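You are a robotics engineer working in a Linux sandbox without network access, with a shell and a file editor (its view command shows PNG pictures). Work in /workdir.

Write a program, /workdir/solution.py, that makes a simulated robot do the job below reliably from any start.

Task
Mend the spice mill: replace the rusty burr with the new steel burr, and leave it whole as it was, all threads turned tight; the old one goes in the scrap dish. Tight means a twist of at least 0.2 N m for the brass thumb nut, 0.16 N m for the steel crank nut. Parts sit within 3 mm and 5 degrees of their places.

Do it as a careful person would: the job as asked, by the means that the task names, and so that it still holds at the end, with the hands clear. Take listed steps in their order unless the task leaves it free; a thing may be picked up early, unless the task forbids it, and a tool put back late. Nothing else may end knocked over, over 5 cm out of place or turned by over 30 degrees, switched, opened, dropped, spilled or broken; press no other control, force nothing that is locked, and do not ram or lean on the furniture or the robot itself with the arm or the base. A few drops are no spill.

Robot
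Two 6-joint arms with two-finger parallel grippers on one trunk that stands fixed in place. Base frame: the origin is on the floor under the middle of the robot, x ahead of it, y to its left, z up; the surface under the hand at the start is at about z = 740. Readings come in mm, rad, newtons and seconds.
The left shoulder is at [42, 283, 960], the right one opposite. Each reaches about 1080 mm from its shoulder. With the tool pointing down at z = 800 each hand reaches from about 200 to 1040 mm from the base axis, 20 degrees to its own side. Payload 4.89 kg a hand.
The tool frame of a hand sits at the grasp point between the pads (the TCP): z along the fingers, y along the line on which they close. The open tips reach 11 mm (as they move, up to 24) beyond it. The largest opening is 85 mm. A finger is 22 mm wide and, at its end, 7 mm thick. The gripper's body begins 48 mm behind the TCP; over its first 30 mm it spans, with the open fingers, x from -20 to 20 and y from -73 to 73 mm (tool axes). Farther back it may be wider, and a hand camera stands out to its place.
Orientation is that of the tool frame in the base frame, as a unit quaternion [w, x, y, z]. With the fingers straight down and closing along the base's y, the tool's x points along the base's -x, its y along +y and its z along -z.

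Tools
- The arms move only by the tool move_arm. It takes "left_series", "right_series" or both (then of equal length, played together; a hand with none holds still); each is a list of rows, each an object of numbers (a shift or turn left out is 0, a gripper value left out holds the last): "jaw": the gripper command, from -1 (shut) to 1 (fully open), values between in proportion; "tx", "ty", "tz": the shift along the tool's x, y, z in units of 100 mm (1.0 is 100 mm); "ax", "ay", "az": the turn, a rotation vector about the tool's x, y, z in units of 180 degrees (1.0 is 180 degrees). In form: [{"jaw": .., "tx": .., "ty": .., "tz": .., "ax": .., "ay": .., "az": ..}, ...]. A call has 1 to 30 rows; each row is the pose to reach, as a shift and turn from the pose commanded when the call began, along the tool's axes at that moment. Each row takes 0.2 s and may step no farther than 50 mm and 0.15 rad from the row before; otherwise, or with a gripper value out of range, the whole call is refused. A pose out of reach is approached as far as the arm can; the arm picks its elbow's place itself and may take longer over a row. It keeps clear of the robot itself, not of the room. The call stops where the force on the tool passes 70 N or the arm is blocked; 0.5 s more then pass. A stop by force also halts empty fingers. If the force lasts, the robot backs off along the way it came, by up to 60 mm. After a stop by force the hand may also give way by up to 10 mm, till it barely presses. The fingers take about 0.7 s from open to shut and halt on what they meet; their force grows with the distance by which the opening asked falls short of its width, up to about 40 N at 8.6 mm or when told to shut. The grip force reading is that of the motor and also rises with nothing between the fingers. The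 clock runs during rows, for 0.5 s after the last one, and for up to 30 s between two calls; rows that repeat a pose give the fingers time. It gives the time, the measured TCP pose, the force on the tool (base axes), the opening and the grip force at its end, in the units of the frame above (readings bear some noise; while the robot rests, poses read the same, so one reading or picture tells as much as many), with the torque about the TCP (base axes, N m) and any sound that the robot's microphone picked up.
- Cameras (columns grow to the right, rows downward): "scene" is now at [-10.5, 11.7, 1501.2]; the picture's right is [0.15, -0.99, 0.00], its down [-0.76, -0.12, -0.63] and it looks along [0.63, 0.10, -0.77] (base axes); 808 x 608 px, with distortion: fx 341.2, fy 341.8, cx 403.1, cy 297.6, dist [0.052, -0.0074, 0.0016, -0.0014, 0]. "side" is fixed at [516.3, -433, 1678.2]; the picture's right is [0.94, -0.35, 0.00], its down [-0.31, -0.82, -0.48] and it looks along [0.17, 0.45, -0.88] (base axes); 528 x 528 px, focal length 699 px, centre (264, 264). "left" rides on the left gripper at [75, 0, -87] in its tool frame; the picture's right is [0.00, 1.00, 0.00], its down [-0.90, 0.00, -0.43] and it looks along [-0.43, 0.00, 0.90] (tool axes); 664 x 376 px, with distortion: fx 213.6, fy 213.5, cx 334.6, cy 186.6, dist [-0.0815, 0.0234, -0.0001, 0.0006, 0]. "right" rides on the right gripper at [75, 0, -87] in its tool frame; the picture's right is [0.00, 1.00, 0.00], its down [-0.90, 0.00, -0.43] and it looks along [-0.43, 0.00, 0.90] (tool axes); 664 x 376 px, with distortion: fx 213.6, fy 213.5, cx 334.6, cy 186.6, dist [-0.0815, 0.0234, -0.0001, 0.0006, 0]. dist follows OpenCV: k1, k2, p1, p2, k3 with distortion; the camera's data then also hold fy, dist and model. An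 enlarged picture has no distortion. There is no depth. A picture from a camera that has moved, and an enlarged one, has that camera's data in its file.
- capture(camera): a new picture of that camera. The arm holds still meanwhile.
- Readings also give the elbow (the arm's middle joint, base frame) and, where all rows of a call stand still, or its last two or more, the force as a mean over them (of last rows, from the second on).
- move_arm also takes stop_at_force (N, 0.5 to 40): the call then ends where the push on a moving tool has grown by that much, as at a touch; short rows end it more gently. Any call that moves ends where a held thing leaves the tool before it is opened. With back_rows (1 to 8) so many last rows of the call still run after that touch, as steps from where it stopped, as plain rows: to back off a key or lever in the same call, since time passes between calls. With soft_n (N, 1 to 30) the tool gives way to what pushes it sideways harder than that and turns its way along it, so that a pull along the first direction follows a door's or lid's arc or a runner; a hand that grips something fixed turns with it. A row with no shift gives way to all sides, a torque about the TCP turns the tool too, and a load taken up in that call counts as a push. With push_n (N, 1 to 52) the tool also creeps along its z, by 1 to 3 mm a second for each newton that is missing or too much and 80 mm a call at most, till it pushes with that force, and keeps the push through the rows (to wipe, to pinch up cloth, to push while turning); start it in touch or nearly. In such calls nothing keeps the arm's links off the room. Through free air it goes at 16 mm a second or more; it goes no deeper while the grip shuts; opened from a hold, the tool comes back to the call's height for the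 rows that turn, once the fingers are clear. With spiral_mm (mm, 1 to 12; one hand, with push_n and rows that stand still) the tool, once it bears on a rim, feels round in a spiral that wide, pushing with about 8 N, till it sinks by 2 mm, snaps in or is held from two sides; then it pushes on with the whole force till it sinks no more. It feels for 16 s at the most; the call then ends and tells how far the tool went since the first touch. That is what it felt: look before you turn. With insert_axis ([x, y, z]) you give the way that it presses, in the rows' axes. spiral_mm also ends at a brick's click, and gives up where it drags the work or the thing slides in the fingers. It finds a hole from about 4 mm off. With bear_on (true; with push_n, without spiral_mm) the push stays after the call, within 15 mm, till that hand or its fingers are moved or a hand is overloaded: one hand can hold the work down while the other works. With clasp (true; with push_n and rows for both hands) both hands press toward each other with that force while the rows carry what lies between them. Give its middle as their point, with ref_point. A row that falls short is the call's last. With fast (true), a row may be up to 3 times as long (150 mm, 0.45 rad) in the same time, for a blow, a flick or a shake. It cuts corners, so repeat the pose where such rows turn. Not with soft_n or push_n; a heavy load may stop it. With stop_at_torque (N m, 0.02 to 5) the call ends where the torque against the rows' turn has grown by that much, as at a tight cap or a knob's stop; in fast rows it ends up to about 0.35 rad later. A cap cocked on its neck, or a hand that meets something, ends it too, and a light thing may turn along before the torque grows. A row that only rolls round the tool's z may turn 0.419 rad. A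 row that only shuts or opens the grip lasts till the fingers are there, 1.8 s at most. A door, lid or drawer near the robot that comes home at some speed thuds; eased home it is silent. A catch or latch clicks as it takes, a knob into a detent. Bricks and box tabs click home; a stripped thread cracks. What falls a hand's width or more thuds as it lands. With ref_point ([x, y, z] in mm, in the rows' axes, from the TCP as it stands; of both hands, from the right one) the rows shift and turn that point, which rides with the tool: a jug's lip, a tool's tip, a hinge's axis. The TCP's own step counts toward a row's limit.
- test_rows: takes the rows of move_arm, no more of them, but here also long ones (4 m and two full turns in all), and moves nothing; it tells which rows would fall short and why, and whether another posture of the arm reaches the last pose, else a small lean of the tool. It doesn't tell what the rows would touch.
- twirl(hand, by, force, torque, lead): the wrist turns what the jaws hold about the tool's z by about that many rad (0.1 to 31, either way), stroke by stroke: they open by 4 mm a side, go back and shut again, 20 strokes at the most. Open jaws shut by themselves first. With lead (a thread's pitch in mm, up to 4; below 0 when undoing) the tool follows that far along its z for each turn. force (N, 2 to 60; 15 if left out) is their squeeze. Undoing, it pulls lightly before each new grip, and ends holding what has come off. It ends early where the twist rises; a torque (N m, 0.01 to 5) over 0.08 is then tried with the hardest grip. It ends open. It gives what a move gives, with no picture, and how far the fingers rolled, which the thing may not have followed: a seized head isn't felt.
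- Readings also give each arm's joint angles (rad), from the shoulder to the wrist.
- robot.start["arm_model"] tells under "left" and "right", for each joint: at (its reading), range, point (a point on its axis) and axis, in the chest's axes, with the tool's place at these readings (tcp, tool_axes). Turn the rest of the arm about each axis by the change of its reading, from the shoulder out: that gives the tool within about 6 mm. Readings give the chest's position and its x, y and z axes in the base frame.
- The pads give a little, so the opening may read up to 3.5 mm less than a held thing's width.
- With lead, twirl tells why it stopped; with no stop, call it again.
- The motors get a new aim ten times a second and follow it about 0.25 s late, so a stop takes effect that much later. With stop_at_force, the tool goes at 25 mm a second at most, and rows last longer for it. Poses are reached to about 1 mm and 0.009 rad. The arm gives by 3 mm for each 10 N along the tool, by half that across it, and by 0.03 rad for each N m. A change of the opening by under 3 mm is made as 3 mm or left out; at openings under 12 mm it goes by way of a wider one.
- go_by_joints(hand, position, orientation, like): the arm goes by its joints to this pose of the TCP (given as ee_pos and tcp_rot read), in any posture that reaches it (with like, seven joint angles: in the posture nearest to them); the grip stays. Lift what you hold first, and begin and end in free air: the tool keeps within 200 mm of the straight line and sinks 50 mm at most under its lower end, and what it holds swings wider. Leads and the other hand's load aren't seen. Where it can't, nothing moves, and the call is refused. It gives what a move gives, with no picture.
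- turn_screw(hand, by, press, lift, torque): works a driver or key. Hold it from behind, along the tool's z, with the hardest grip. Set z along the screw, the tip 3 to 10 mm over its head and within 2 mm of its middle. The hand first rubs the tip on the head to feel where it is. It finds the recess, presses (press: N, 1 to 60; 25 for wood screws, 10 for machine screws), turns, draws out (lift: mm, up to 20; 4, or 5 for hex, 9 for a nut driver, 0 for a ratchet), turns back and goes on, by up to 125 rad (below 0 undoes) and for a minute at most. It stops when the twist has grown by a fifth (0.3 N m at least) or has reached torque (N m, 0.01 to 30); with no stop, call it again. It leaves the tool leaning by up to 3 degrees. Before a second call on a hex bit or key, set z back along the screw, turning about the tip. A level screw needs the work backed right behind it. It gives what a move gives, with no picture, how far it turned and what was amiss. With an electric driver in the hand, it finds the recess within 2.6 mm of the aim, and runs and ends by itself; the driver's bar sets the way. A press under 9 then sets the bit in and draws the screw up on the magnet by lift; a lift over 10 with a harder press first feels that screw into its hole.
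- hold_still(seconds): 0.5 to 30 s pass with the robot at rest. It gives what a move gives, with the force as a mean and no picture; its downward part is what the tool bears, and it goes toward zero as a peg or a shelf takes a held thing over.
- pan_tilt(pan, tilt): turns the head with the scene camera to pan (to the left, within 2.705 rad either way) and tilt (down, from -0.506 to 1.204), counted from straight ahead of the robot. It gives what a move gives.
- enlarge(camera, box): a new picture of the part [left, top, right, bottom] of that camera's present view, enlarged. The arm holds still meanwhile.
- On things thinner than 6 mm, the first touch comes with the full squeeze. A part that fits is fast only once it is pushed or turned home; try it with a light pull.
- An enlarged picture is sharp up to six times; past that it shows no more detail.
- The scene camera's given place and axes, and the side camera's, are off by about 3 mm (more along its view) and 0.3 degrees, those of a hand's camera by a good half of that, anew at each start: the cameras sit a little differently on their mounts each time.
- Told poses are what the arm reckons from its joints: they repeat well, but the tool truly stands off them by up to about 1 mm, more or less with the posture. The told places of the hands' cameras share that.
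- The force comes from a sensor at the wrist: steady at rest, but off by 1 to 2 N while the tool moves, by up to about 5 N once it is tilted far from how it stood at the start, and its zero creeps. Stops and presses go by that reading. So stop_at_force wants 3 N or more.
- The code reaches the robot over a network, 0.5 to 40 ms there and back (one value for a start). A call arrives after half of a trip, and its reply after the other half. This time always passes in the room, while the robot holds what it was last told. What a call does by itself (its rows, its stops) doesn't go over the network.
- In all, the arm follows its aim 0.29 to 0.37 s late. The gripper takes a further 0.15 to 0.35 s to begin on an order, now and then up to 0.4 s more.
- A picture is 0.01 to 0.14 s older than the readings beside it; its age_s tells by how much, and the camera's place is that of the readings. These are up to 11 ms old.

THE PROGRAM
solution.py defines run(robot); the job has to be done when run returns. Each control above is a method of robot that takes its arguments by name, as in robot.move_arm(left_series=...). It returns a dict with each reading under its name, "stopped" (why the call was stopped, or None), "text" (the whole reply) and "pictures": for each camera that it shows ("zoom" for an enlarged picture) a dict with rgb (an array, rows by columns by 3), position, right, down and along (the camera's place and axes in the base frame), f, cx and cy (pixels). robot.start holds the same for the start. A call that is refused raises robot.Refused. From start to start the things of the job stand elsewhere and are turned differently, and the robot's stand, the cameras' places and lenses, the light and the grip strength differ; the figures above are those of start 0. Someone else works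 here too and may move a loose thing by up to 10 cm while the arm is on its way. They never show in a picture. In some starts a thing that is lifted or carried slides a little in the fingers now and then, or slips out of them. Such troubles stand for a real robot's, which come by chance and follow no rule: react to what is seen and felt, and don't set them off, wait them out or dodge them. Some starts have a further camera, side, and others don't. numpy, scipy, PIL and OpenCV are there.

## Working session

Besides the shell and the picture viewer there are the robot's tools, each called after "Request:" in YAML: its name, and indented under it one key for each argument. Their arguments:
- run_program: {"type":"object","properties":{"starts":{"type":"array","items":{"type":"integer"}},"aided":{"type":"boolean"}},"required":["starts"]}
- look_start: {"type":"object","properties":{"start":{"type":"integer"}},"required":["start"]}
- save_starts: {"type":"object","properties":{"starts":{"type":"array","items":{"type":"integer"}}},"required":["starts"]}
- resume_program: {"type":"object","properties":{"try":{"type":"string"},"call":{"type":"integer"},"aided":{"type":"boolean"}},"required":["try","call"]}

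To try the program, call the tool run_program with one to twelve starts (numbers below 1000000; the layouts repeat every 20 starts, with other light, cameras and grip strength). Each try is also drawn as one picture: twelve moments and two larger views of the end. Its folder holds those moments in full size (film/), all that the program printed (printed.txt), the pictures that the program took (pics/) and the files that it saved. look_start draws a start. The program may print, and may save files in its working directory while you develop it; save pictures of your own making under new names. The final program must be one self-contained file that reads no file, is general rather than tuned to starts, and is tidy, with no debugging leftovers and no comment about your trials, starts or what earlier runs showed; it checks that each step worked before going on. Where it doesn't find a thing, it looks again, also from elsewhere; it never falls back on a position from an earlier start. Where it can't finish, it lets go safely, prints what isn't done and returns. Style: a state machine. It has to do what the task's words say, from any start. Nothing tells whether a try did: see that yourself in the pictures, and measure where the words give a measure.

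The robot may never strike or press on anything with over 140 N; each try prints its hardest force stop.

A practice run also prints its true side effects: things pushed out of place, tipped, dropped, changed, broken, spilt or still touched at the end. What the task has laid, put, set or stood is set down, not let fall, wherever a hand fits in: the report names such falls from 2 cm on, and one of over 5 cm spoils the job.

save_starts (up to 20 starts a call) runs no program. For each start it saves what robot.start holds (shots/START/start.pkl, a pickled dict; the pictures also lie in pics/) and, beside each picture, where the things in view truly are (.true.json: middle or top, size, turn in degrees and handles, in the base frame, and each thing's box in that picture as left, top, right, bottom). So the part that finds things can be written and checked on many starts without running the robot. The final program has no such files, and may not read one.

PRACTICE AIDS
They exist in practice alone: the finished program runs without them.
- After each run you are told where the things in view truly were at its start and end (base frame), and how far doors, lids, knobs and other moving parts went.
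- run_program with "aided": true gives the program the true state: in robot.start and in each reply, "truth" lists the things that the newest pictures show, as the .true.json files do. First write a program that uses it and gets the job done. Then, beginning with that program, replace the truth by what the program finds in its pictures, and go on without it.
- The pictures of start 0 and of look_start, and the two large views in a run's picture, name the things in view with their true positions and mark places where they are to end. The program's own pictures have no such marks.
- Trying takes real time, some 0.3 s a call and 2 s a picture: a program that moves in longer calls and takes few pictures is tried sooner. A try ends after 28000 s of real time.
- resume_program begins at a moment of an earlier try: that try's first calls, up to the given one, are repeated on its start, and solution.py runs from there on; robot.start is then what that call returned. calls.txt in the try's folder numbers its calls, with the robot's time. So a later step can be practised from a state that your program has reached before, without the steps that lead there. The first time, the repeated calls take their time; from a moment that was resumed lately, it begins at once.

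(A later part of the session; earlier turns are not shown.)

View /workdir/view/side0.png

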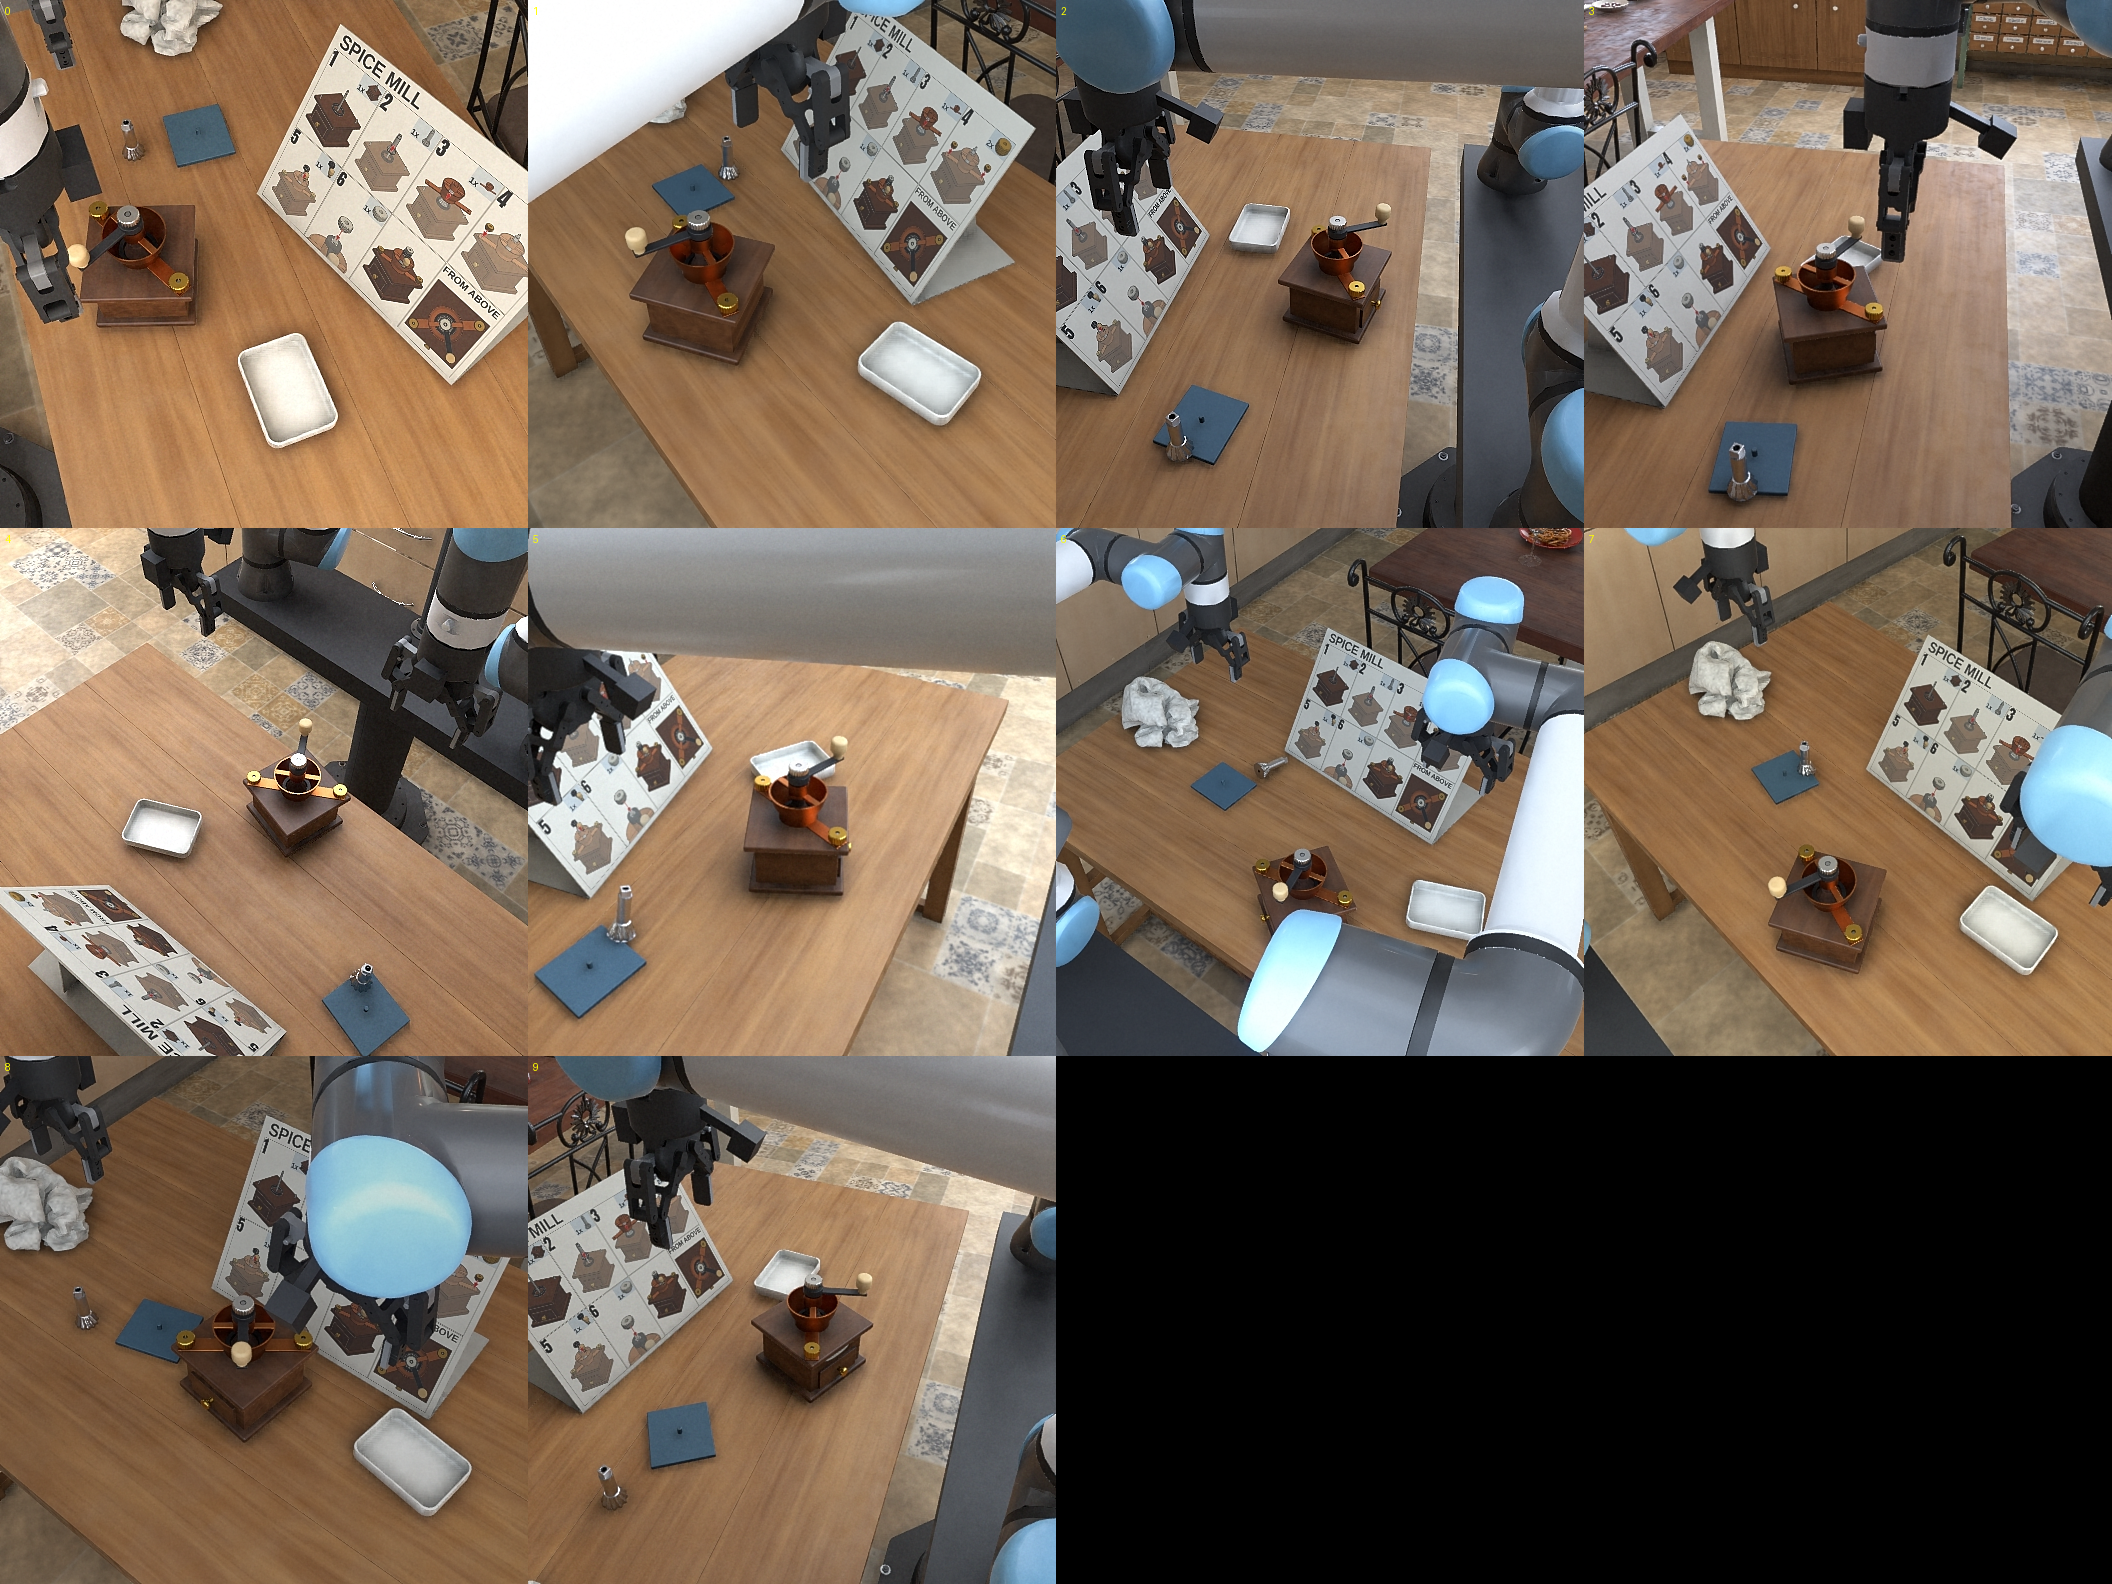

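View /workdir/view/scene1.png

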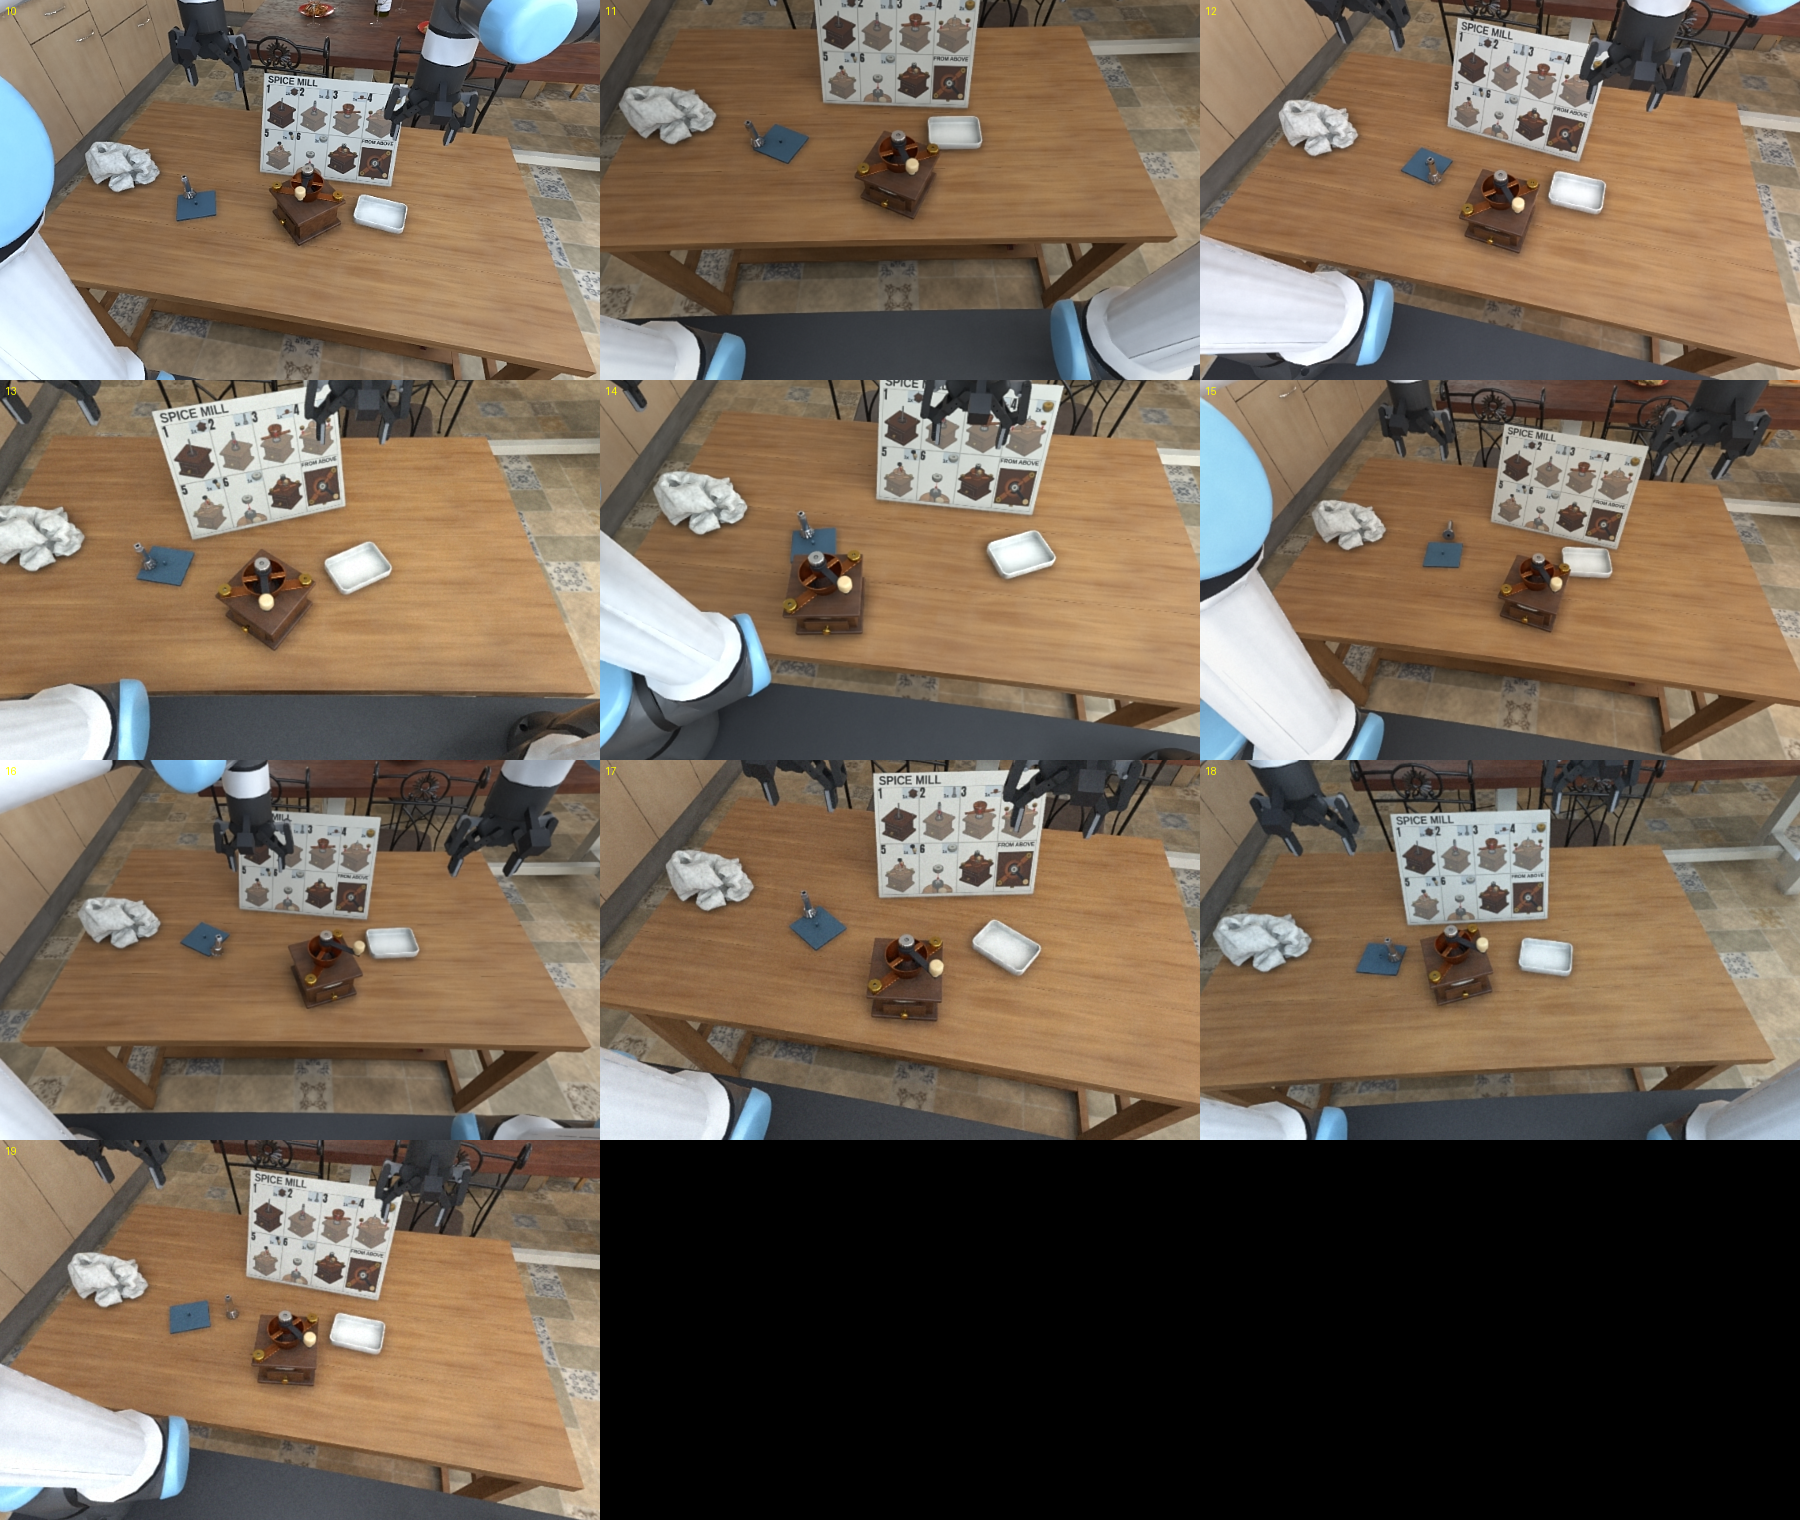

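```bash
cd /workdir; mkdir -p dev; cat > dev/base.py <<'E'
import numpy as np, cv2, math
from scipy.spatial.transform import Rotation as Rot

def quat_R(q):
    return Rot.from_quat([q[1], q[2], q[3], q[0]]).as_matrix()
def R_quat(R):
    x,y,z,w = Rot.from_matrix(R).as_quat()
    return [float(w),float(x),float(y),float(z)]
def Rz(a): return Rot.from_rotvec([0,0,a]).as_matrix()
DOWN = np.array([[-1.,0,0],[0,1,0],[0,0,-1]])
def down(yaw): return Rz(yaw)@DOWN

class Arm:
    def __init__(s, robot, side):
        s.r=robot; s.side=side; s.take(robot.start)
    def take(s, o):
        s.o=o
        s.p=np.array(o[s.side+'_ee_pos'],float); s.R=quat_R(o[s.side+'_tcp_rot'])
        s.f=np.array(o[s.side+'_contact_force']); s.t=np.array(o[s.side+'_ft_torque']); s.open=o[s.side+'_opening']
        return o
    def rows(s,p,R,step=45,astep=0.14,jaw=None,hold=0):
        d=s.R.T@(np.array(p,float)-s.p); rv=Rot.from_matrix(s.R.T@R).as_rotvec()
        n=max(1,math.ceil(np.linalg.norm(d)/step),math.ceil(np.linalg.norm(rv)/astep))
        out=[]
        for k in list(range(1,n+1))+[n]*hold:
            a=d*k/n/100; b=rv*k/n/math.pi
            row=dict(tx=float(a[0]),ty=float(a[1]),tz=float(a[2]),ax=float(b[0]),ay=float(b[1]),az=float(b[2]))
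            if jaw is not None: row['jaw']=jaw
            out.append(row)
        return out
    def go(s,p=None,R=None,step=45,astep=0.14,jaw=None,hold=0,**kw):
        p=s.p if p is None else p; R=s.R if R is None else R
        while True:
            rows=s.rows(p,R,step,astep,jaw,hold)
            o=s.take(s.r.move_arm(**{s.side+'_series':rows[:30]},**kw))
            if len(rows)<=30 or o['stopped']: return o
    def say(s,tag):
        print(tag,'t=%.1f'%s.o['clock'],s.side,np.round(s.p,1),'rv',np.round(np.degrees(Rot.from_matrix(s.R@DOWN.T).as_rotvec()),1),'F',s.f,'T',s.t,'open',s.open,'gf',s.o[s.side+'_gripper_force'],'stop',s.o['stopped'])
def truth(o,name):
    return [t for t in o['truth'] if t['name']==name] if isinstance(o['truth'],list) else [t for t in o['truth']['things'] if t['name']==name]
E
cat dev/base.py > solution.py; cat >> solution.py <<'E'
def run(robot):
    print(robot.start['truth'])
    L=Arm(robot,'left'); Rr=Arm(robot,'right')
    o=Rr.go([450,-350,1197]); print(o['text']); print(o.keys(), o['pictures'].keys())
    o=robot.enlarge(camera='side',box=[250,15,528,293]); print(o['text']); print(o.keys(), o['pictures'].keys(), {k:(v if k!='rgb' else v.shape) for k,v in o['pictures']['zoom'].items()})
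    o=robot.enlarge(camera='scene',box=[370,140,530,280])
    o=robot.enlarge(camera='side',box=[60,180,220,340])
    o=robot.enlarge(camera='side',box=[90,95,180,185])
    o=L.go([527,77,1000],down(0)); L.say('a')
    o=robot.capture(camera='left'); print(o['text'])
    o=robot.enlarge(camera='left',box=[230,100,440,310])
    # oblique look at the mill
    Rt=Rot.from_rotvec([0,math.radians(-40),0]).as_matrix()@DOWN
    o=L.go([400,77,930],Rt); L.say('b')
    o=robot.capture(camera='left')
    o=robot.enlarge(camera='left',box=[230,60,440,270])
    o=L.go([450,326,930],Rt); L.say('b')
    o=L.go([500,326,830],Rt); L.say('b')
    o=robot.capture(camera='left')
    o=robot.enlarge(camera='left',box=[260,120,410,270])
    o=L.go([571,326,870],down(0)); L.say('b')
    o=robot.enlarge(camera='left',box=[284,150,384,250])
E
```

```text
(no output)
```

Request:
run_program:
  starts: [0]
  aided: true

```text
start 0: the program ran to its end; ended at 11 s after 17 calls; force stops 0; side effects: none; picture: runs/002_start0/film.png
truly, at the start (base frame, mm): wooden spice mill middle [527.0, 77.0, 836.0], turned -109.0 degrees; steel burr middle [571.0, 326.0, 778.0], turned -26.0 degrees; copper hopper middle [527.0, 77.0, 873.0], turned -64.0 degrees; mill crank middle [492.0, 61.0, 925.0], turned -154.0 degrees; brass thumb nut middle [491.0, 151.0, 853.0], turned -109.0 degrees; brass thumb nut middle [562.0, 3.0, 853.0], turned -109.0 degrees; steel crank nut middle [527.0, 77.0, 927.0], turned -109.0 degrees; rusty burr middle [527.0, 77.0, 880.0], turned -154.0 degrees; spice scrap top [657.0, -152.0, 744.0], turned -90.0 degrees; spice mill drawer middle [504.0, 85.0, 774.0], slid to 0.0 (shut 0.0, open 70.0); spare part board middle [684.0, 320.0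, 750.0], turned -94.0 degrees
truly, at the end (base frame, mm): wooden spice mill middle [527.0, 77.0, 836.0], turned -109.0 degrees; steel burr middle [571.0, 326.0, 778.0], turned -26.0 degrees; copper hopper middle [527.0, 77.0, 873.0], turned -64.0 degrees; mill crank middle [492.0, 61.0, 925.0], turned -154.0 degrees; brass thumb nut middle [491.0, 151.0, 853.0], turned -109.0 degrees; brass thumb nut middle [562.0, 3.0, 853.0], turned -109.0 degrees; steel crank nut middle [527.0, 77.0, 927.0], turned -109.0 degrees; rusty burr middle [527.0, 77.0, 880.0], turned -154.0 degrees; spice scrap top [657.0, -152.0, 744.0], turned -90.0 degrees; spare part board middle [684.0, 320.0, 750.0], turned -94.0 degrees; spice mill drawer middle [504.0, 85.0, 774.0], slid to 0.0 (shut 0.0, open 70.0); striped t-shirt middle [724.0, 626.0, 771.0], its own corners (two of the hem, then the upper outer ends) [[758.0, 598.0, 742.0], [700.0, 609.0, 741.0], [638.0, 594.0, 741.0], [772.0, 663.0, 741.0]], the middle of its top edge [660.0, 645.0, 759.0], 20% lying open
truly, parts that move: spice mill drawer slides from 0 (shut) to 70 (open) mm: 0 at the start, 0 to 0 on the way, 0 at the end
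en': [0.0, 70.0]}, {'name': 'spare part board', 'centre': [684.0, 320.0, 750.0], 'size': [110.0, 100.0, 20.0], 'yaw': -94.0, 'tilt': 0, 'foot_top_z': [740.0, 760.0]}]
clock: 1.9
left_ee_pos: [513.6, 224.8, 1107.7]
left_tcp_rot: [0.002, 0.001, 1.0, 0.003]
left_contact_force: [-0.1, -0.2, -0.5]
left_ft_torque: [0.04, -0.03, 0.0]
left_opening: 85.0
left_gripper_force: 0.1
left_joint angles: [0.134, -0.037, 0.0, 1.698, 1.665, 1.576, 0.133]
left_elbow: [43.9, 415.1, 1384.9]
right_ee_pos: [450.0, -350.1, 1197.4]
right_tcp_rot: [0.001, 0.0, 1.0, 0.003]
right_contact_force: [0.0, 0.4, -0.2]
right_ft_torque: [-0.07, 0.0, 0.01]
right_opening: 85.0
right_gripper_force: 0.1
right_joint angles: [-0.171, -0.271, 0.0, 1.662, 1.393, 1.566, -0.173]
right_elbow: [-50.9, -393.9, 1370.0]
right joints allow a turn about the tool's z of: [3.142, -2.793]
chest position: [0.1, -0.1, 960.0]
chest axes: [[1.0, -0.0001, 0.0], [0.0001, 1.0, 0.0], [0.0, 0.0, 1.0]]
head pan, tilt: [0.154, 0.883]
dict_keys(['stopped', 'text', 'clock', 'left_ee_pos', 'left_tcp_rot', 'left_contact_force', 'left_ft_torque', 'left_opening', 'left_gripper_force', 'left_joint angles', 'left_elbow', 'right_ee_pos', 'right_tcp_rot', 'right_contact_force', 'right_ft_torque', 'right_opening', 'right_gripper_force', 'right_joint angles', 'right_elbow', "right joints allow a turn about the tool's z of", 'chest position', 'chest axes', 'head pan, tilt', 'truth', 'pictures']) dict_keys([])
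1.90 times; it has an f, cx and cy of its own
dict_keys(['stopped', 'text', '1.90 times; it has an f, cx and cy of its own', 'truth', 'pictures']) dict_keys(['zoom']) {'position': array([ 516.3, -433. , 1678.2]), 'right': array([ 0.9353, -0.3537,  0.    ]), 'down': array([-0.3098, -0.8191, -0.4829]), 'along': array([ 0.1708,  0.4517, -0.8757]), 'f': 1327.2, 'cx': 26.6, 'cy': 472.9, 'age_s': 0.042, 'rgb': (528, 528, 3)}
a t=3.7 left [ 526.8   76.4 1000.1] rv [ 0.1  0.1 -0.1] F [ 0.7  0.5 -0.4] T [-0.07  0.1   0.  ] open 85.0 gf 0.1 stop None
taken
b t=5.6 left [400.6  77.1 929.9] rv [ -0.2 -40.    0. ] F [-0.1 -0.6 -1.2] T [ 0.18 -0.16  0.08] open 85.0 gf 0.0 stop None
b t=7.5 left [448.8 326.3 929.7] rv [  0.  -40.1  -0.1] F [-0.9 -0.4 -1.1] T [ 0.14 -0.22  0.06] open 85.0 gf 0.0 stop None
b t=8.8 left [499.9 325.8 830.7] rv [  0.2 -40.1  -0.1] F [-0.8 -0.5 -0.8] T [ 0.14 -0.19  0.04] open 85.0 gf 0.0 stop None
b t=10.7 left [570.7 326.4 869.4] rv [-0.2  0.1  0.5] F [ 0.5  0.2 -0.9] T [-0.03  0.08 -0.01] open 85.0 gf 0.1 stop None
```

```bash
cd /workdir; ls -R runs/002_start0 | head -60; cat runs/002_start0/calls.txt; cat > dev/mos.py <<'E'
import sys
from PIL import Image, ImageDraw
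def mosaic(files,out,cols=3,scale=1.0):
    ims=[Image.open(f).convert('RGB') for f in files]
    ims=[im.resize((int(im.width*scale),int(im.height*scale)),Image.LANCZOS) for im in ims]
    w=max(i.width for i in ims); h=max(i.height for i in ims)
    rows=(len(ims)+cols-1)//cols
    M=Image.new('RGB',(w*cols,h*rows))
    for i,(im,f) in enumerate(zip(ims,files)):
        ImageDraw.Draw(im).text((4,4),'/'.join(f.split('/')[-3::2]),fill=(255,255,0))
        M.paste(im,((i%cols)*w,(i//cols)*h))
    M.save(out)
if __name__=='__main__':
    mosaic(sys.argv[4:],sys.argv[1],int(sys.argv[2]),float(sys.argv[3]))
E
python3 dev/mos.py view/m.png 3 1 runs/002_start0/pics/*.png
```

```text
runs/002_start0:
calls.txt
film
film.png
pics
printed.txt
solution.py

runs/002_start0/film:
00_0s.png
01_0s.png
02_6s.png
03_6s.png
04_6s.png
05_6s.png
06_11s.png
07_11s.png
08_11s.png
09_11s.png
10_11s.png
11_11s.png

runs/002_start0/pics:
000_left.json
000_left.png
000_right.json
000_right.png
000_scene.json
000_scene.png
000_side.json
000_side.png
002_zoom.json
002_zoom.png
003_zoom.json
003_zoom.png
004_zoom.json
004_zoom.png
005_zoom.json
005_zoom.png
007_left.json
007_left.png
008_zoom.json
008_zoom.png
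011_left.json
011_left.png
012_zoom.json
012_zoom.png
015_left.json
015_left.png
016_zoom.json
016_zoom.png
019_zoom.json
019_zoom.png
1 1.9 s move_arm
2 1.9 s enlarge
3 2.0 s enlarge
4 2.0 s enlarge
5 2.1 s enlarge
6 3.7 s move_arm
7 3.7 s capture
8 3.8 s enlarge
9 5.6 s move_arm
10 5.7 s capture
11 5.7 s enlarge
12 7.5 s move_arm
13 8.8 s move_arm
14 8.8 s capture
15 8.8 s enlarge
16 10.7 s move_arm
17 10.7 s enlarge
```

View /workdir/view/m.png

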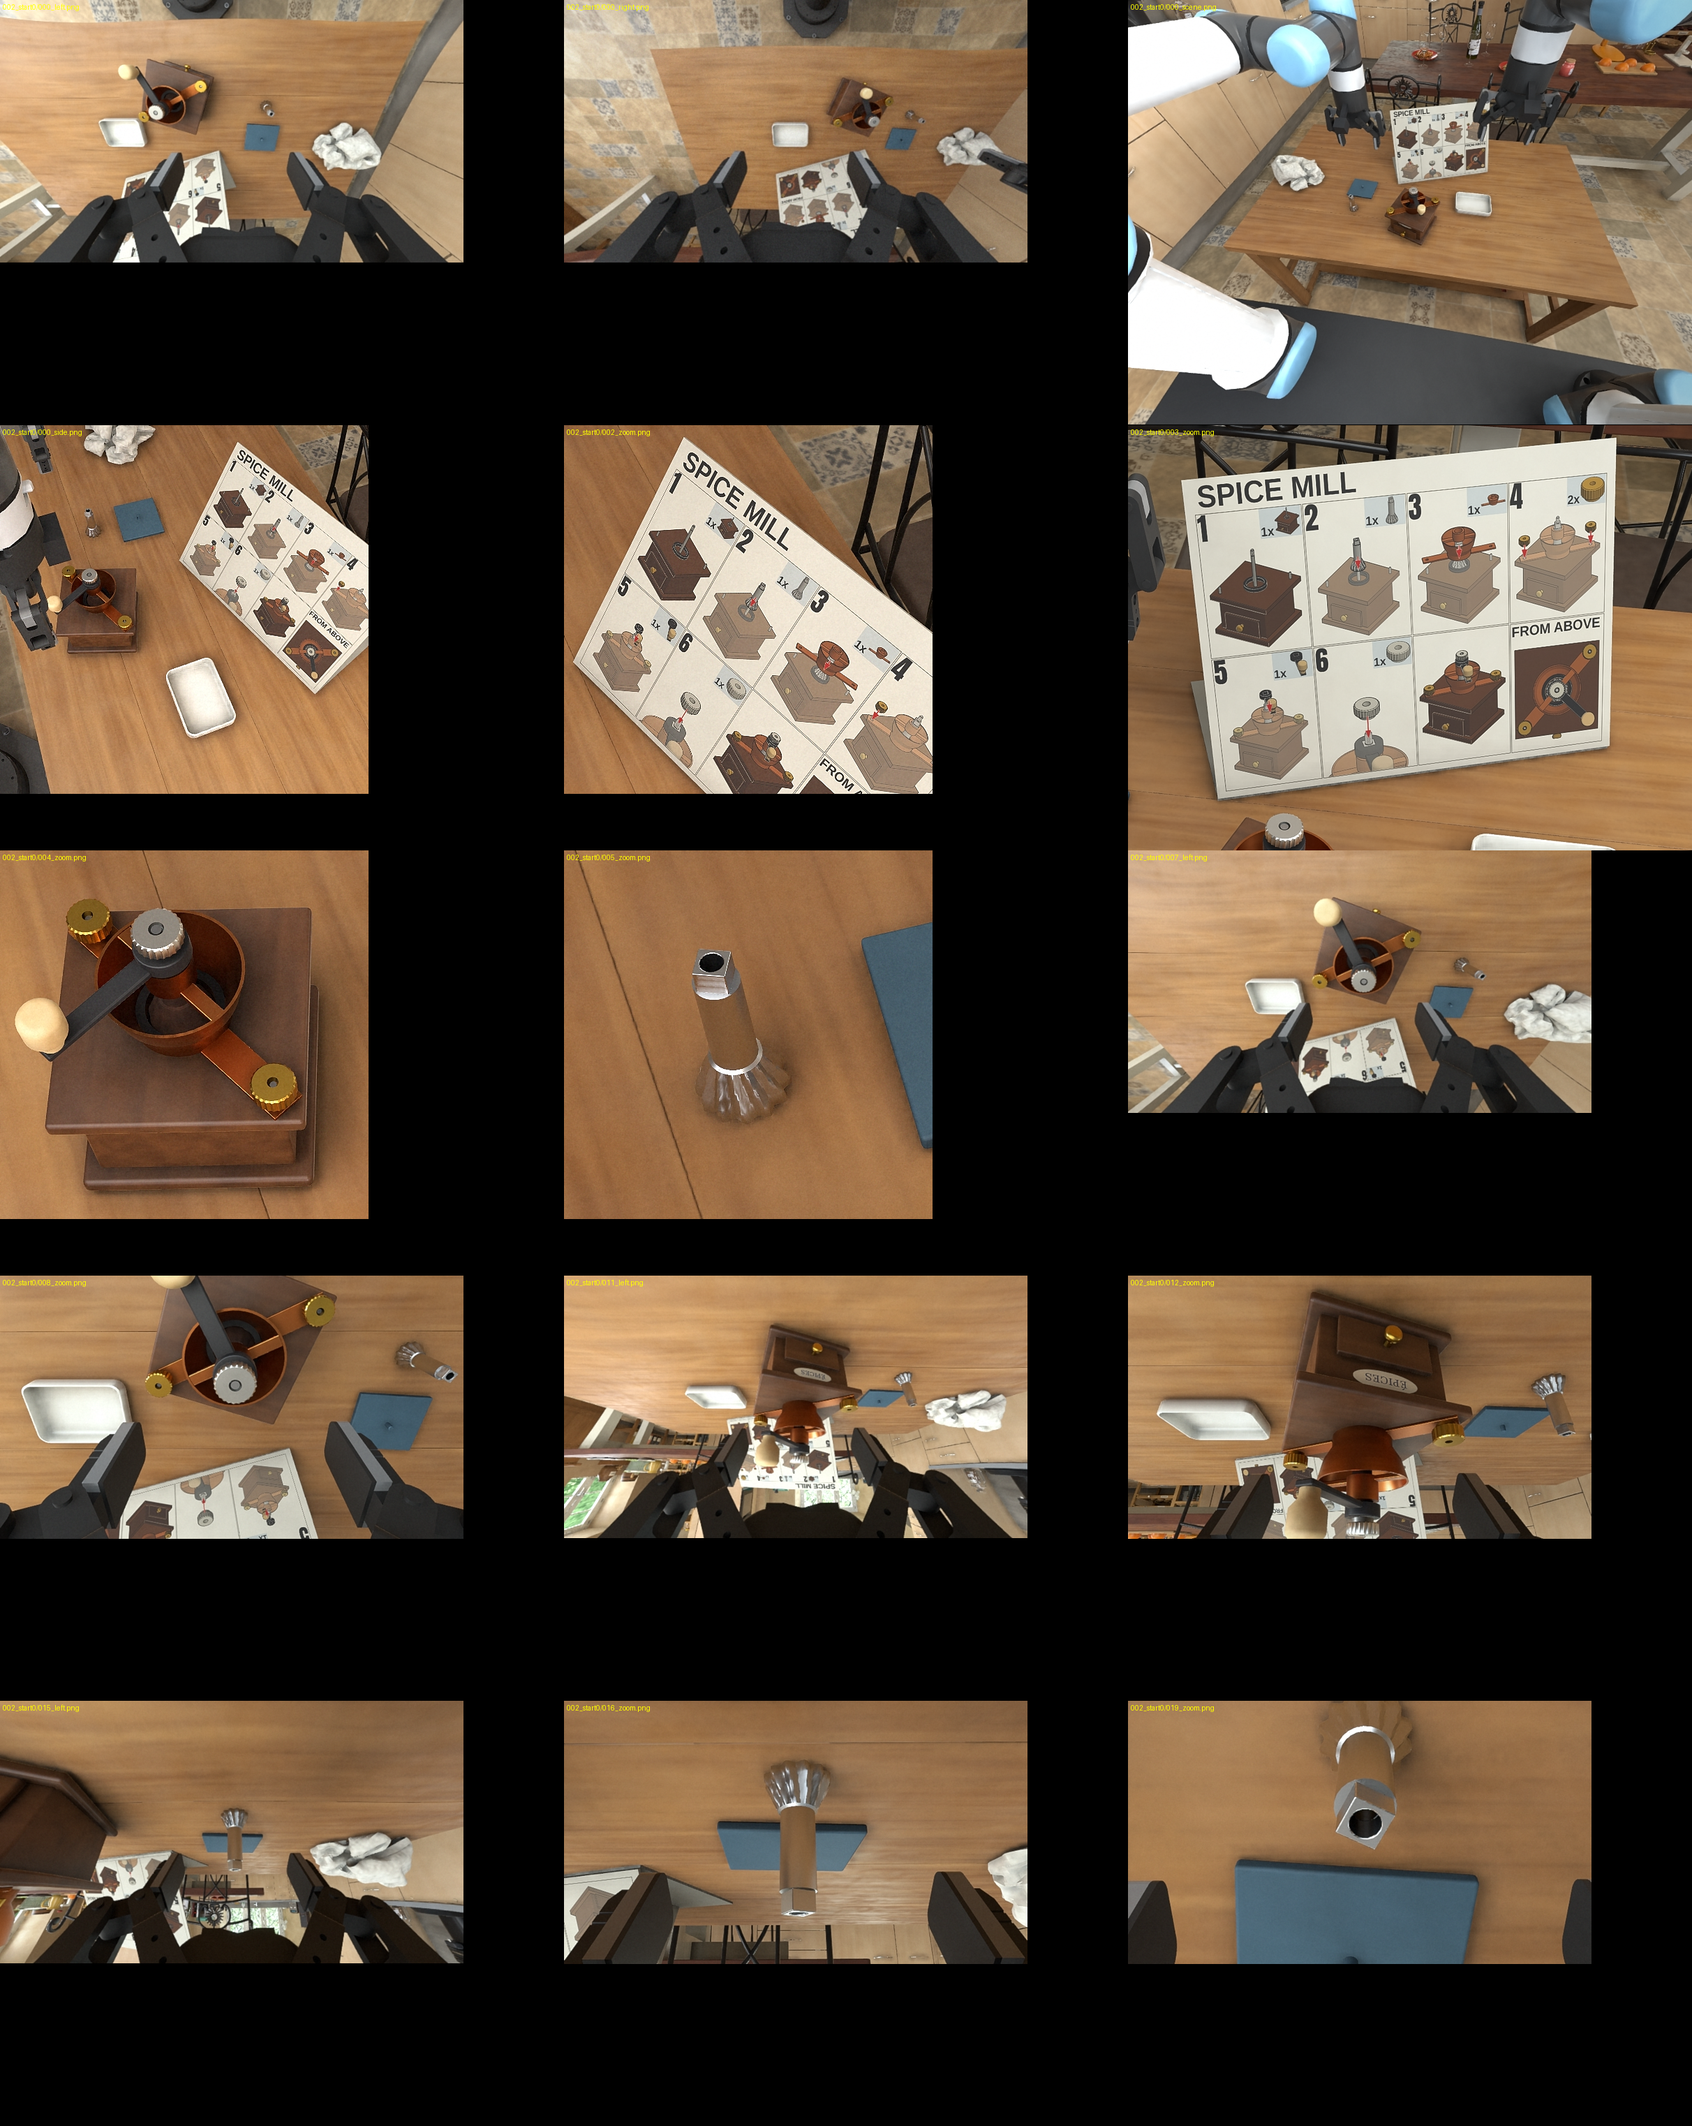

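```bash
cd /workdir; cat dev/base.py > solution.py; cat >> solution.py <<'E'
def show(o,names=('steel crank nut','mill crank','wooden spice mill')):
    for t in o['truth']:
        if t['name'] in names: print('    ',t['name'],t.get('centre'),t.get('yaw'),t.get('tilt'))
def brief(o):
    print('   |',' / '.join(l for l in o['text'].split('\n') if not l.startswith(('left_','right_','chest','head'))))
def run(robot):
    L=Arm(robot,'left'); Rr=Arm(robot,'right')
    o=Rr.go([450,-350,1197])
    o=L.go([420,300,900],down(0),jaw=-1); L.say('a')
    o=L.go([420,300,775],down(0)); L.say('a')
    o=L.go([420,300,755],down(0),step=2,stop_at_force=4); L.say('touch shut'); brief(o)
    o=L.go([420,300,775],down(0),jaw=28/42.5-1,hold=3); L.say('a')
    o=L.go([420,300,755],down(0),step=2,stop_at_force=4); L.say('touch 28')
    o=L.go([420,300,775],down(0),jaw=60/42.5-1,hold=3); L.say('a')
    o=L.go([420,300,750],down(0),step=2,stop_at_force=4); L.say('touch 60')
    o=L.go([420,300,1000],down(0),jaw=42/42.5-1)
    o=L.go([527,77,1000],down(0)); L.say('a')
    o=L.go([527,77,946],down(0),hold=2); L.say('a')
    o=L.go([527,77,946],down(0),hold=2); L.say('a')
    o=robot.enlarge(camera='left',box=[234,170,434,310]); show(o)
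    o=L.take(robot.twirl(hand='left',by=-3,force=20,lead=-1.5)); L.say('tw'); brief(o)
    o=robot.enlarge(camera='left',box=[234,170,434,310]); show(o)
    o=L.take(robot.twirl(hand='left',by=-30,force=20,lead=-1.5)); L.say('tw'); brief(o)
    o=robot.enlarge(camera='left',box=[234,170,434,310]); show(o)
E
```

```text
(no output)
```

Request:
run_program:
  starts: [0]
  aided: true

```text
start 0: the program ran to its end; ended at 117 s after 17 calls; force stops 0; side effects: none; picture: runs/003_start0/film.png
truly, at the start (base frame, mm): wooden spice mill middle [527.0, 77.0, 836.0], turned -109.0 degrees; steel burr middle [571.0, 326.0, 778.0], turned -26.0 degrees; copper hopper middle [527.0, 77.0, 873.0], turned -64.0 degrees; mill crank middle [492.0, 61.0, 925.0], turned -154.0 degrees; brass thumb nut middle [491.0, 151.0, 853.0], turned -109.0 degrees; brass thumb nut middle [562.0, 3.0, 853.0], turned -109.0 degrees; steel crank nut middle [527.0, 77.0, 927.0], turned -109.0 degrees; rusty burr middle [527.0, 77.0, 880.0], turned -154.0 degrees; spice scrap top [657.0, -152.0, 744.0], turned -90.0 degrees; spice mill drawer middle [504.0, 85.0, 774.0], slid to 0.0 (shut 0.0, open 70.0); spare part board middle [684.0, 320.0, 750.0], turned -94.0 degrees
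truly, at the end (base frame, mm): wooden spice mill middle [527.0, 77.0, 836.0], turned -109.0 degrees; steel burr middle [571.0, 326.0, 778.0], turned -26.0 degrees; copper hopper middle [527.0, 77.0, 873.0], turned -64.0 degrees; mill crank middle [491.0, 61.0, 924.0], turned -154.0 degrees; brass thumb nut middle [491.0, 151.0, 853.0], turned -109.0 degrees; brass thumb nut middle [562.0, 3.0, 853.0], turned -109.0 degrees; steel crank nut middle [527.0, 77.0, 930.0], turned 147.0 degrees; rusty burr middle [527.0, 77.0, 880.0], turned -154.0 degrees; spice scrap top [657.0, -152.0, 744.0], turned -90.0 degrees; spice mill drawer middle [504.0, 85.0, 774.0], slid to 0.0 (shut 0.0, open 70.0); scrap dish middle [657.0, -152.0, 752.0], turned -90.0 degrees; spare part board middle [684.0, 320.0, 750.0], turned -94.0 degrees; spice mill leaflet middle [894.0, 5.0, 873.0], turned -71.0 degrees
truly, parts that move: spice mill drawer slides from 0 (shut) to 70 (open) mm: 0 at the start, 0 to 0 on the way, 0 at the end
uch shut t=7.2 left [419.9 300.3 764.1] rv [0.  0.3 0.3] F [ 0.2  0.1 -0.1] T [-0.02 -0.01 -0.02] open 0.0 gf 24.4 stop stopped in row 8 (left hand): the force on the tool changed by as much as was asked; the commanded pose now lies on the row's line, as far along as the tool got
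   | clock: 7.2 / left joints allow a turn about the tool's z of: [2.967, -2.967] / stopped in row 8 (left hand): the force on the tool changed by as much as was asked; the commanded pose now lies on the row's line, as far along as the tool got
a t=8.6 left [420.  299.  774.9] rv [ 0.1 -0.3 -0.2] F [ 0.1  0.2 -0.5] T [-0.04  0.   -0.03] open 28.1 gf 0.1 stop None
touch 28 t=10.7 left [419.4 299.9 763.6] rv [ 0.1 -0.2 -0.2] F [0.5 0.5 0.8] T [-0.08  0.03  0.  ] open 28.1 gf 0.1 stop stopped in row 8 (left hand): the force on the tool changed by as much as was asked; the commanded pose now lies on the row's line, as far along as the tool got
a t=12.1 left [420.3 300.  774.8] rv [0.  0.2 0.3] F [-0.2  0.7 -0.3] T [-0.12 -0.03  0.  ] open 60.1 gf 0.1 stop None
touch 60 t=14.7 left [420.  300.2 758.8] rv [0.1 0.1 0.3] F [0.1 0.4 0.4] T [-0.06 -0.04  0.  ] open 60.1 gf 0.0 stop stopped in row 11 (left hand): the force on the tool changed by as much as was asked; the commanded pose now lies on the row's line, as far along as the tool got
a t=18.4 left [527.4  76.3 999.9] rv [ 0.3  0.3 -0.2] F [ 0.   0.1 -0.5] T [-0.01 -0.02 -0.01] open 42.1 gf 0.2 stop None
a t=19.8 left [526.7  76.5 945.9] rv [-0.3  0.1 -0.2] F [ 0.7  0.3 -0.1] T [-0.04  0.08  0.01] open 42.1 gf 0.1 stop None
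a t=21.0 left [527.5  77.6 946. ] rv [ 0.  -0.3  0.3] F [-0.2  0.2 -0.4] T [-0.01 -0.05  0.01] open 42.1 gf 0.1 stop None
     wooden spice mill [527.0, 77.0, 836.0] -109.0 0
     mill crank [492.0, 61.0, 925.0] -154.0 2
     steel crank nut [527.0, 77.0, 927.0] -109.0 0
tw t=51.9 left [526.6  77.3 947.2] rv [-0.4 -0.1 52. ] F [ 0.6  0.  -0.6] T [0.02 0.06 0.  ] open 41.3 gf 0.0 stop None
   | clock: 51.9 / fingers rolled: -3.002 / strokes: 4
     wooden spice mill [527.0, 77.0, 836.0] -109.0 0
     mill crank [491.0, 61.0, 924.0] -154.0 3
     steel crank nut [527.0, 77.0, 927.0] 67.0 0
tw t=116.7 left [526.4  77.4 950.8] rv [ -0.6  -0.3 131.8] F [ 0.7  0.4 -0.2] T [-0.06  0.08  0.  ] open 41.3 gf 0.0 stop None
   | clock: 116.7 / fingers rolled: -13.963 / strokes: 5
     wooden spice mill [527.0, 77.0, 836.0] -109.0 0
     mill crank [491.0, 61.0, 924.0] -154.0 3
     steel crank nut [527.0, 77.0, 930.0] 147.0 0
```

```bash
cd /workdir; cat runs/003_start0/calls.txt | tail -5; cat >> dev/base.py <<'E'
def show(o,names=('steel crank nut','mill crank','wooden spice mill')):
    print('    ',[(t['name'],t.get('centre'),t.get('yaw'),t.get('tilt')) for t in o['truth'] if t['name'] in names])
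def brief(o):
    print('   |',' / '.join(l for l in o['text'].split('\n') if not l.startswith(('left_','right_','chest','head'))))
E
cat dev/base.py > solution.py; cat >> solution.py <<'E'
def run(robot):
    L=Arm(robot,'left'); Rr=Arm(robot,'right')
    for i in range(6):
        o=L.take(robot.twirl(hand='left',by=-30,force=20,lead=-1.25)); L.say('tw'); brief(o); print(o['left_joint angles'])
        o=robot.enlarge(camera='left',box=[234,170,434,310]); show(o)
        if L.open<30: break
    o=robot.enlarge(camera='side',box=[60,150,200,290])
E
```

```text
13 21.0 s enlarge
14 51.9 s twirl
15 51.9 s enlarge
16 116.7 s twirl
17 116.7 s enlarge
```

Request:
resume_program:
  try: "003_start0"
  call: 16
  aided: true

```text
start 0: the program ran to its end; ended at 276 s after 7 calls; force stops 0; side effects: spice top nut is still touched; picture: runs/004_start0/film.png
truly, at the start (base frame, mm): wooden spice mill middle [527.0, 77.0, 836.0], turned -109.0 degrees; steel burr middle [571.0, 326.0, 778.0], turned -26.0 degrees; copper hopper middle [527.0, 77.0, 873.0], turned -64.0 degrees; mill crank middle [492.0, 61.0, 925.0], turned -154.0 degrees; brass thumb nut middle [491.0, 151.0, 853.0], turned -109.0 degrees; brass thumb nut middle [562.0, 3.0, 853.0], turned -109.0 degrees; steel crank nut middle [527.0, 77.0, 927.0], turned -109.0 degrees; rusty burr middle [527.0, 77.0, 880.0], turned -154.0 degrees; spice scrap top [657.0, -152.0, 744.0], turned -90.0 degrees; spice mill drawer middle [504.0, 85.0, 774.0], slid to 0.0 (shut 0.0, open 70.0); spare part board middle [684.0, 320.0, 750.0], turned -94.0 degrees
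truly, at the end (base frame, mm): wooden spice mill middle [527.0, 77.0, 836.0], turned -109.0 degrees; steel burr middle [571.0, 326.0, 778.0], turned -26.0 degrees; copper hopper middle [527.0, 77.0, 873.0], turned -64.0 degrees; mill crank middle [491.0, 61.0, 924.0], turned -154.0 degrees; brass thumb nut middle [491.0, 151.0, 853.0], turned -109.0 degrees; brass thumb nut middle [562.0, 3.0, 853.0], turned -109.0 degrees; steel crank nut middle [526.0, 78.0, 939.0], turned 146.0 degrees; rusty burr middle [527.0, 77.0, 880.0], turned -154.0 degrees; spice scrap top [657.0, -152.0, 744.0], turned -90.0 degrees; spice mill drawer middle [504.0, 85.0, 774.0], slid to 0.0 (shut 0.0, open 70.0); scrap dish middle [657.0, -152.0, 752.0], turned -90.0 degrees; spare part board middle [684.0, 320.0, 750.0], turned -94.0 degrees; spice mill leaflet middle [894.0, 5.0, 873.0], turned -71.0 degrees
truly, parts that move: spice mill drawer slides from 0 (shut) to 70 (open) mm: 0 at the start, 0 to 0 on the way, 0 at the end
tw t=193.4 left [526.4  77.1 954.8] rv [ -0.4  -0.4 131.5] F [-0.3  0.4 -0.1] T [-0.06 -0.06 -0.01] open 41.3 gf 0.1 stop None
   | clock: 193.4 / fingers rolled: -15.708 / strokes: 6
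[0.403, 0.264, 0.0, 1.766, 2.039, 1.578, 2.698]
     [('wooden spice mill', [527.0, 77.0, 836.0], -109.0, 0), ('mill crank', [491.0, 61.0, 924.0], -154.0, 3), ('steel crank nut', [527.0, 77.0, 933.0], -34.0, 0)]
tw t=257.6 left [526.2  77.7 957.9] rv [-1.000e-01 -7.000e-01  1.311e+02] F [ 0.2 -0.1 -0.1] T [0.01 0.02 0.01] open 41.3 gf 0.1 stop None
   | clock: 257.6 / fingers rolled: -12.566 / strokes: 5
[0.405, 0.262, 0.0, 1.759, 2.023, 1.581, 2.693]
     [('wooden spice mill', [527.0, 77.0, 836.0], -109.0, 0), ('mill crank', [491.0, 61.0, 924.0], -154.0, 3), ('steel crank nut', [527.0, 77.0, 934.0], -34.0, 0)]
tw t=275.9 left [526.7  77.  963. ] rv [-1.000e-01 -3.000e-01  1.311e+02] F [ 0.   0.  -0.9] T [ 0.   -0.01  0.01] open 27.3 gf 40.3 stop it has come off its thread and is still held
   | clock: 275.9 / fingers rolled: -3.142 / strokes: 2 / stopped: it has come off its thread and is still held
[0.403, 0.258, 0.0, 1.751, 2.011, 1.576, 2.691]
     [('wooden spice mill', [527.0, 77.0, 836.0], -109.0, 0), ('mill crank', [491.0, 61.0, 924.0], -154.0, 3), ('steel crank nut', [526.0, 78.0, 939.0], 146.0, 0)]
```

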